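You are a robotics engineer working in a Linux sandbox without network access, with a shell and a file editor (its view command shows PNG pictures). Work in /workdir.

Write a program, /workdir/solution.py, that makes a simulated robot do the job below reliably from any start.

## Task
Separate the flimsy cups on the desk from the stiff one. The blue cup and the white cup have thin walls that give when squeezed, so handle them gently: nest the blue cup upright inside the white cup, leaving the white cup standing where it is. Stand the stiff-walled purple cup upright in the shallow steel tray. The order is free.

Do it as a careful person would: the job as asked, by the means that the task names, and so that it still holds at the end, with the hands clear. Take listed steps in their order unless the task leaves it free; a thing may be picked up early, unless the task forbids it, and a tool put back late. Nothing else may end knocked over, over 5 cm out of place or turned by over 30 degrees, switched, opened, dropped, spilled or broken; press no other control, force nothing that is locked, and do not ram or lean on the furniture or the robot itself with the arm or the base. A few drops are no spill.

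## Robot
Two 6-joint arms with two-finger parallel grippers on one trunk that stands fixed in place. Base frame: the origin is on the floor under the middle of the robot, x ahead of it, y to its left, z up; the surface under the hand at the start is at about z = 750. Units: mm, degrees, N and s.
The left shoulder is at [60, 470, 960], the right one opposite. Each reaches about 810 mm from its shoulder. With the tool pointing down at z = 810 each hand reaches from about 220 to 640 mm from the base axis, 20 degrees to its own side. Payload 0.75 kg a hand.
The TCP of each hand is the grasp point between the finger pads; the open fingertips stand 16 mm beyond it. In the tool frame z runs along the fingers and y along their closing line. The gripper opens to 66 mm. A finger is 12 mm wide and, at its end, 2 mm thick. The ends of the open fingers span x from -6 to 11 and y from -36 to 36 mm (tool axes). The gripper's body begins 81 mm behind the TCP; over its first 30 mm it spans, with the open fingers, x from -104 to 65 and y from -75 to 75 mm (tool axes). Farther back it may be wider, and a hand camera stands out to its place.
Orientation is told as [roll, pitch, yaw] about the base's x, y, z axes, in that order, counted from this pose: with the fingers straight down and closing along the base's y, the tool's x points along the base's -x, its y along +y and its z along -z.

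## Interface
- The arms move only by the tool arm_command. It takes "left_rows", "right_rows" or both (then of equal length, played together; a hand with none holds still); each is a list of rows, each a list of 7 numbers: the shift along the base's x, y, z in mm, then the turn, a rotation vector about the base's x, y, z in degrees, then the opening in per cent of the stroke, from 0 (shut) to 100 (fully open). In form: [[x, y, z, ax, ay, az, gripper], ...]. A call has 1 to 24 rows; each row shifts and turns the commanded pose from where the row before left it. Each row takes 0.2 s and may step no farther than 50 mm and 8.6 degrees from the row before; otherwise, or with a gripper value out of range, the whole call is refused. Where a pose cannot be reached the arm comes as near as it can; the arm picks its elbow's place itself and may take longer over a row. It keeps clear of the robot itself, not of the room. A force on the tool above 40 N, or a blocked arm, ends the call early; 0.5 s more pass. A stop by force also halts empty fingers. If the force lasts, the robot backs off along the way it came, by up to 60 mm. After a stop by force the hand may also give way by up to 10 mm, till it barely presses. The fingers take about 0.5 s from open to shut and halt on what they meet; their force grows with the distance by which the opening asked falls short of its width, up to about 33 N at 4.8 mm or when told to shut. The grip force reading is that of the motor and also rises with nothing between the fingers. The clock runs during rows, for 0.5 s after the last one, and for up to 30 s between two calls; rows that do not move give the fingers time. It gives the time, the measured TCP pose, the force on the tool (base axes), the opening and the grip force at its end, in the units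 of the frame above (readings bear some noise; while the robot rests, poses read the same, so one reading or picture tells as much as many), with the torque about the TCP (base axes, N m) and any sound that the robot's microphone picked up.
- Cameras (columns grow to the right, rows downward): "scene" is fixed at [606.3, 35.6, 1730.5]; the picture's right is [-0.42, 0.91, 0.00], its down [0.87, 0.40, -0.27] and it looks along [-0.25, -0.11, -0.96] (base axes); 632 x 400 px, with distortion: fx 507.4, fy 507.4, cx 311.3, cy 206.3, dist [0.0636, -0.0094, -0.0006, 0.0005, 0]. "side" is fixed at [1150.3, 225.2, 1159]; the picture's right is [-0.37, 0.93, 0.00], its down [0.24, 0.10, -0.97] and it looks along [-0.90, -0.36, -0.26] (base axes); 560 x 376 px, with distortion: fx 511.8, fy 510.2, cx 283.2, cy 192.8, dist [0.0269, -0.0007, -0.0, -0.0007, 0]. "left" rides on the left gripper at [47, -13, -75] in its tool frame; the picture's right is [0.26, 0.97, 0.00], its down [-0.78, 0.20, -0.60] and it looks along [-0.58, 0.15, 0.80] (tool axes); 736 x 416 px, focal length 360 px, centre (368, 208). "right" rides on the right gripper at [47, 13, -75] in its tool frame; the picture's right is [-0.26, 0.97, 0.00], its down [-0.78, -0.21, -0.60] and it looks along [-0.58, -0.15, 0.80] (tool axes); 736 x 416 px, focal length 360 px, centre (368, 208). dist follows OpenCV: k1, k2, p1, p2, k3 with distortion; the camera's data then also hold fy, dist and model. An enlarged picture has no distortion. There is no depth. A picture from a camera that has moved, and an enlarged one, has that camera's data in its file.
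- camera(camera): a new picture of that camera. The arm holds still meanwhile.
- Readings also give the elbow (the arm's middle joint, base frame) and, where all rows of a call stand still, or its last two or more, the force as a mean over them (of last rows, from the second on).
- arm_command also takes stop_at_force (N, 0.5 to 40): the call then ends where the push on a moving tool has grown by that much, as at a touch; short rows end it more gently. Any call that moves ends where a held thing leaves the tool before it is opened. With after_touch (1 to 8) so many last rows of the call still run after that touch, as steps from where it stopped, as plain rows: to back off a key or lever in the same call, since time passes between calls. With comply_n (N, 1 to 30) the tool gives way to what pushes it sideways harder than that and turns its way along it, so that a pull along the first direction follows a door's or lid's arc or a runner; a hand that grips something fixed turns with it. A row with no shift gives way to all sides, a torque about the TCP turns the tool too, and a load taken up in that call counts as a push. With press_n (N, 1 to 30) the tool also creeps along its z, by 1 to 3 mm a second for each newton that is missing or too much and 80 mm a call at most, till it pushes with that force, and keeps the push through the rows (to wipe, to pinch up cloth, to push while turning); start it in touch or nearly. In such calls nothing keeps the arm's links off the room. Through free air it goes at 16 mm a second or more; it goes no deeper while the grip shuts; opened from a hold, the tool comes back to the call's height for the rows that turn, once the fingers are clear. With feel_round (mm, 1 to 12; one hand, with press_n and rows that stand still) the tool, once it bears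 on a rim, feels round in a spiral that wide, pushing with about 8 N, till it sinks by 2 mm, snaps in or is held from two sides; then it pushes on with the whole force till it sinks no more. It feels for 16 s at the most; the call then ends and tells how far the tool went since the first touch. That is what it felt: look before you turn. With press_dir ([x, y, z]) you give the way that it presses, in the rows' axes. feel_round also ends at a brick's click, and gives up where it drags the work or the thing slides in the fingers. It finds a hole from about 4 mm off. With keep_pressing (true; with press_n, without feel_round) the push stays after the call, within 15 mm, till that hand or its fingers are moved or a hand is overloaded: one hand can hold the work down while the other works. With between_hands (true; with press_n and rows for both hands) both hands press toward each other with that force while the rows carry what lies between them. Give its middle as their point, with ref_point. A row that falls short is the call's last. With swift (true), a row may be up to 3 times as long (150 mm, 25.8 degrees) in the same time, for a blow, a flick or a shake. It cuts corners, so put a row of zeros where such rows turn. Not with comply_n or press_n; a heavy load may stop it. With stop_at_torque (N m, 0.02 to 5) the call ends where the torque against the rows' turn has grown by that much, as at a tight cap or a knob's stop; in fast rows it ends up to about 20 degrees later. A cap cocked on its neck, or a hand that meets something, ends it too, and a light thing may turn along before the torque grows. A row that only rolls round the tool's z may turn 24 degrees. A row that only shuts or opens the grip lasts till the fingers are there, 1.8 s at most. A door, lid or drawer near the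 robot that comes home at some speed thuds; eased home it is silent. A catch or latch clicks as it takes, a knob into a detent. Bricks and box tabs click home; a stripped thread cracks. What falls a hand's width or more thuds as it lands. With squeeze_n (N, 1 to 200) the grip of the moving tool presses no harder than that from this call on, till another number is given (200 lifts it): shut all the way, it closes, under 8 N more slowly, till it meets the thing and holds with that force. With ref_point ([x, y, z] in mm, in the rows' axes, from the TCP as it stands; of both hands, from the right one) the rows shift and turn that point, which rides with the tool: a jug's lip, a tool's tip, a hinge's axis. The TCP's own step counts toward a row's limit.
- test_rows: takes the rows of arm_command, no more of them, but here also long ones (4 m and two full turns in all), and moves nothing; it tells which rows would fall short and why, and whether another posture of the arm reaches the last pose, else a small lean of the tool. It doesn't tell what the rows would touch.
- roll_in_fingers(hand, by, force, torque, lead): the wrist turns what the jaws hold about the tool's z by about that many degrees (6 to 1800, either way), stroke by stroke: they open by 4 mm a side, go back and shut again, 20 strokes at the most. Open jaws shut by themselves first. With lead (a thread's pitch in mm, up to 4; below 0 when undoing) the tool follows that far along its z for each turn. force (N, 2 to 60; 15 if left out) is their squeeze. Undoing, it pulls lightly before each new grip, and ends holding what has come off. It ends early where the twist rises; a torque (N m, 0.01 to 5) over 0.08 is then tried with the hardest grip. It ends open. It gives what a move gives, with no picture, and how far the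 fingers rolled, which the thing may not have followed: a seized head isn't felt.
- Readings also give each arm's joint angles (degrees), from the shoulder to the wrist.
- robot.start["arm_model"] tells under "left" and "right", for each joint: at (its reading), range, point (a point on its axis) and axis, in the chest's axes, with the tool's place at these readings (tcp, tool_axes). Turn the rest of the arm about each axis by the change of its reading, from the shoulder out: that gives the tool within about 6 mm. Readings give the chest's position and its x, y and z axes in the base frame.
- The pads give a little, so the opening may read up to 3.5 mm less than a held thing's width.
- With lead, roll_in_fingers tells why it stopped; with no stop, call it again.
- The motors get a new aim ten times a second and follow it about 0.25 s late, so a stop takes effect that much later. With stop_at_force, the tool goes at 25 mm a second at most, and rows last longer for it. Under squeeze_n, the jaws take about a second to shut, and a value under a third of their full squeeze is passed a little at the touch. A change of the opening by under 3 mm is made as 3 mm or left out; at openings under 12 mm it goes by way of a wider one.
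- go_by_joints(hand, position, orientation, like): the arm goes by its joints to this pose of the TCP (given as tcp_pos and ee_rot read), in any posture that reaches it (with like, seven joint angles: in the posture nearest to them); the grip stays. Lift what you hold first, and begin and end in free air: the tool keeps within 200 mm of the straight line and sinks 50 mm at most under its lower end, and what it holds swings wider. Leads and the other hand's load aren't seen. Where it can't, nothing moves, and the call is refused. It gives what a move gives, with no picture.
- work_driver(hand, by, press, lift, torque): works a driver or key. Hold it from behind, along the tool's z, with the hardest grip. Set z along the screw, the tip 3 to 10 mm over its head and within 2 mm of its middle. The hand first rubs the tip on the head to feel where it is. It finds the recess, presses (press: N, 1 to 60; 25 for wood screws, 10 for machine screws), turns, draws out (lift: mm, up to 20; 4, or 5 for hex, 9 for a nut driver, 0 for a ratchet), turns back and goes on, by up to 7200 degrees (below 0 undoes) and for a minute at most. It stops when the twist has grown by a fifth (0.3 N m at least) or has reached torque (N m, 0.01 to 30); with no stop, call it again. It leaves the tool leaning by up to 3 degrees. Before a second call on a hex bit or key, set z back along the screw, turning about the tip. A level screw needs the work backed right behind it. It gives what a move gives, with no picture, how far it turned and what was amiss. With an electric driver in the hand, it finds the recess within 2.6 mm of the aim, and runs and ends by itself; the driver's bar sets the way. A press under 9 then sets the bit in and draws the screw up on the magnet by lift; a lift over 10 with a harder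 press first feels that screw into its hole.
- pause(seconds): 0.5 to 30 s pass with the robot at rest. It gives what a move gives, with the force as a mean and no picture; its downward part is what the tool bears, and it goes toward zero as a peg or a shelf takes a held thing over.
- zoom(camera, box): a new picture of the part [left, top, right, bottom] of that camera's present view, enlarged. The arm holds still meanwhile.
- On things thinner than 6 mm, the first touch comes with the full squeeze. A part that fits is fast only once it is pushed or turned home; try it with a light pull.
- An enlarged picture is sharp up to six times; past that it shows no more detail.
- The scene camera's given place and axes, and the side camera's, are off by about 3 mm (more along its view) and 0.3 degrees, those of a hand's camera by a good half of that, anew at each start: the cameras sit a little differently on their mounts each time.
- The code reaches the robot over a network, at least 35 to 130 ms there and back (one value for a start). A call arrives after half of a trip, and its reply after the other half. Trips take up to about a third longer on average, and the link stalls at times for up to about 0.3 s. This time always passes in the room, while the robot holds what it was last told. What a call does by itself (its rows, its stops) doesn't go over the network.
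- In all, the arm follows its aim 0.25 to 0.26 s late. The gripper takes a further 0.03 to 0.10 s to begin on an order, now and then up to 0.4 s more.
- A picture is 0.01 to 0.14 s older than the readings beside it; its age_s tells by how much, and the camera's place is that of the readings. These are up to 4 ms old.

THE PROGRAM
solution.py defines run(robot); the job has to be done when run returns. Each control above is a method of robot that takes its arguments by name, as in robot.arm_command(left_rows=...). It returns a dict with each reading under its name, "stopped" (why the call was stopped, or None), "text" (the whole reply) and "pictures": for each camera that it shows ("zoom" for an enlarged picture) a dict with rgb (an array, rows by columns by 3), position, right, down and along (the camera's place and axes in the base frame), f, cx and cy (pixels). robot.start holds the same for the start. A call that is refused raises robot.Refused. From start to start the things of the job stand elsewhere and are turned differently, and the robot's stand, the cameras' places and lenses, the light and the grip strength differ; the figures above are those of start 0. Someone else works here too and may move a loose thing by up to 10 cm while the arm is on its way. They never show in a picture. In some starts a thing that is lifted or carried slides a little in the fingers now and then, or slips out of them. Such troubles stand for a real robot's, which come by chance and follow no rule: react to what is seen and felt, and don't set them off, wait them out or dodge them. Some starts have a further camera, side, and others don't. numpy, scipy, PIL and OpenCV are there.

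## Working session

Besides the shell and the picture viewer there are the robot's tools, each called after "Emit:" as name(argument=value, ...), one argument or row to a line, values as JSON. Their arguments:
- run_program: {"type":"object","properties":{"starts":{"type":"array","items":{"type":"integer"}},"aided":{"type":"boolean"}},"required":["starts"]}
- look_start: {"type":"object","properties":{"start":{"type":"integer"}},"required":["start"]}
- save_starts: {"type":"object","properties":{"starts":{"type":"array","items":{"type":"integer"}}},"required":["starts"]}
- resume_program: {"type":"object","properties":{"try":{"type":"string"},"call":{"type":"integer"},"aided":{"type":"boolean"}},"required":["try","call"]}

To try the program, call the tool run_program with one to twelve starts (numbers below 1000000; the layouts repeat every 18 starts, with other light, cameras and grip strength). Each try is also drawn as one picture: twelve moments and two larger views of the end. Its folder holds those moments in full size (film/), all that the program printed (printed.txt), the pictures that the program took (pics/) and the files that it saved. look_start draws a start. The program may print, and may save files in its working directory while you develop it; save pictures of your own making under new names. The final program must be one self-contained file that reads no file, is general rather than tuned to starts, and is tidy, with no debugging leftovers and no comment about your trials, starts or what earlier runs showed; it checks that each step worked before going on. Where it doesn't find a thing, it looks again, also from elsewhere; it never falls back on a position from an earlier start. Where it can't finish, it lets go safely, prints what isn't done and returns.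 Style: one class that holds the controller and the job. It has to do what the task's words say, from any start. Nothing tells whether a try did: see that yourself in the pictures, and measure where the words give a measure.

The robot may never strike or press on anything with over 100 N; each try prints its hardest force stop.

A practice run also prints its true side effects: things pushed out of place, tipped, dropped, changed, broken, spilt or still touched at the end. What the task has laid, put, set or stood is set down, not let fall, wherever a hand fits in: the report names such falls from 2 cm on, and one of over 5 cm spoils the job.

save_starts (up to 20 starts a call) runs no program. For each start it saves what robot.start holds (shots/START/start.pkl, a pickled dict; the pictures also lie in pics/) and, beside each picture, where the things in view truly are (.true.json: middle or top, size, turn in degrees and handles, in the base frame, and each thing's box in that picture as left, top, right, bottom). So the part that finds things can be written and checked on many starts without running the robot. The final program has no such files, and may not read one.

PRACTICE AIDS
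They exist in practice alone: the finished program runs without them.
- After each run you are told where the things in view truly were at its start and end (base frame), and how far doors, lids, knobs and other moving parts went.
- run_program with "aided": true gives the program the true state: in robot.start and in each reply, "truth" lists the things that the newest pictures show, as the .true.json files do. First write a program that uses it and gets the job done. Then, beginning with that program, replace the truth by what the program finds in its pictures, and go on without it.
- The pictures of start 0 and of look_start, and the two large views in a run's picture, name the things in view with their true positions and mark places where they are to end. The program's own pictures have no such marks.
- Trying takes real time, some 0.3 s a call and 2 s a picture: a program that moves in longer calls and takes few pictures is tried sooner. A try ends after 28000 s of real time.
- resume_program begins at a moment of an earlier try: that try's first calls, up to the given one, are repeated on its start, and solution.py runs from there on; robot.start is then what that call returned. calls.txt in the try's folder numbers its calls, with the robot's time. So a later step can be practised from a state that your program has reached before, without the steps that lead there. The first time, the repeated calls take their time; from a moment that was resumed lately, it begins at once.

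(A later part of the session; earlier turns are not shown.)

View /workdir/runs/047_start47046/film.png

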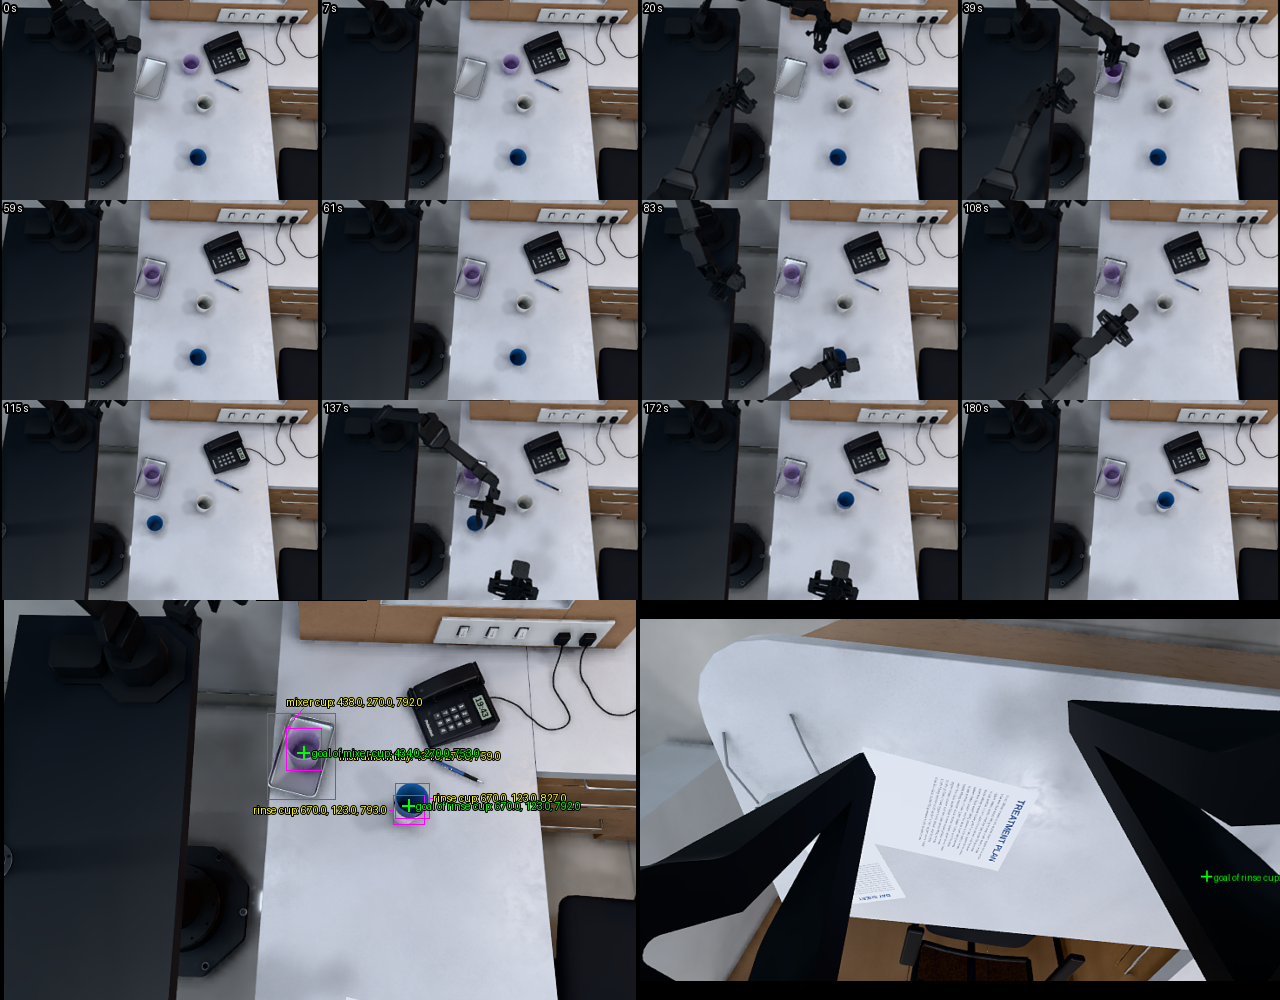

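```bash
cd /workdir && cmp job.py solution.py && echo same; grep -nE "^(import|from|class) |open\(|truth|pickle|print\(" solution.py; cat runs/04[67]_*/printed.txt | wc -c
```

```text
same
8:from itertools import product
9:from types import SimpleNamespace
11:import cv2
12:import numpy as np
13:from numpy.linalg import inv, norm
14:from scipy.spatial.distance import cdist
15:from scipy.spatial.transform import Rotation
495:class CupSorter:
960:                print(f"Starting over: {trouble}")
962:            print(f"Not done: the {NAMES[kind]} is not seen upright in the {NAMES[JOBS[kind]]}.")
0
```

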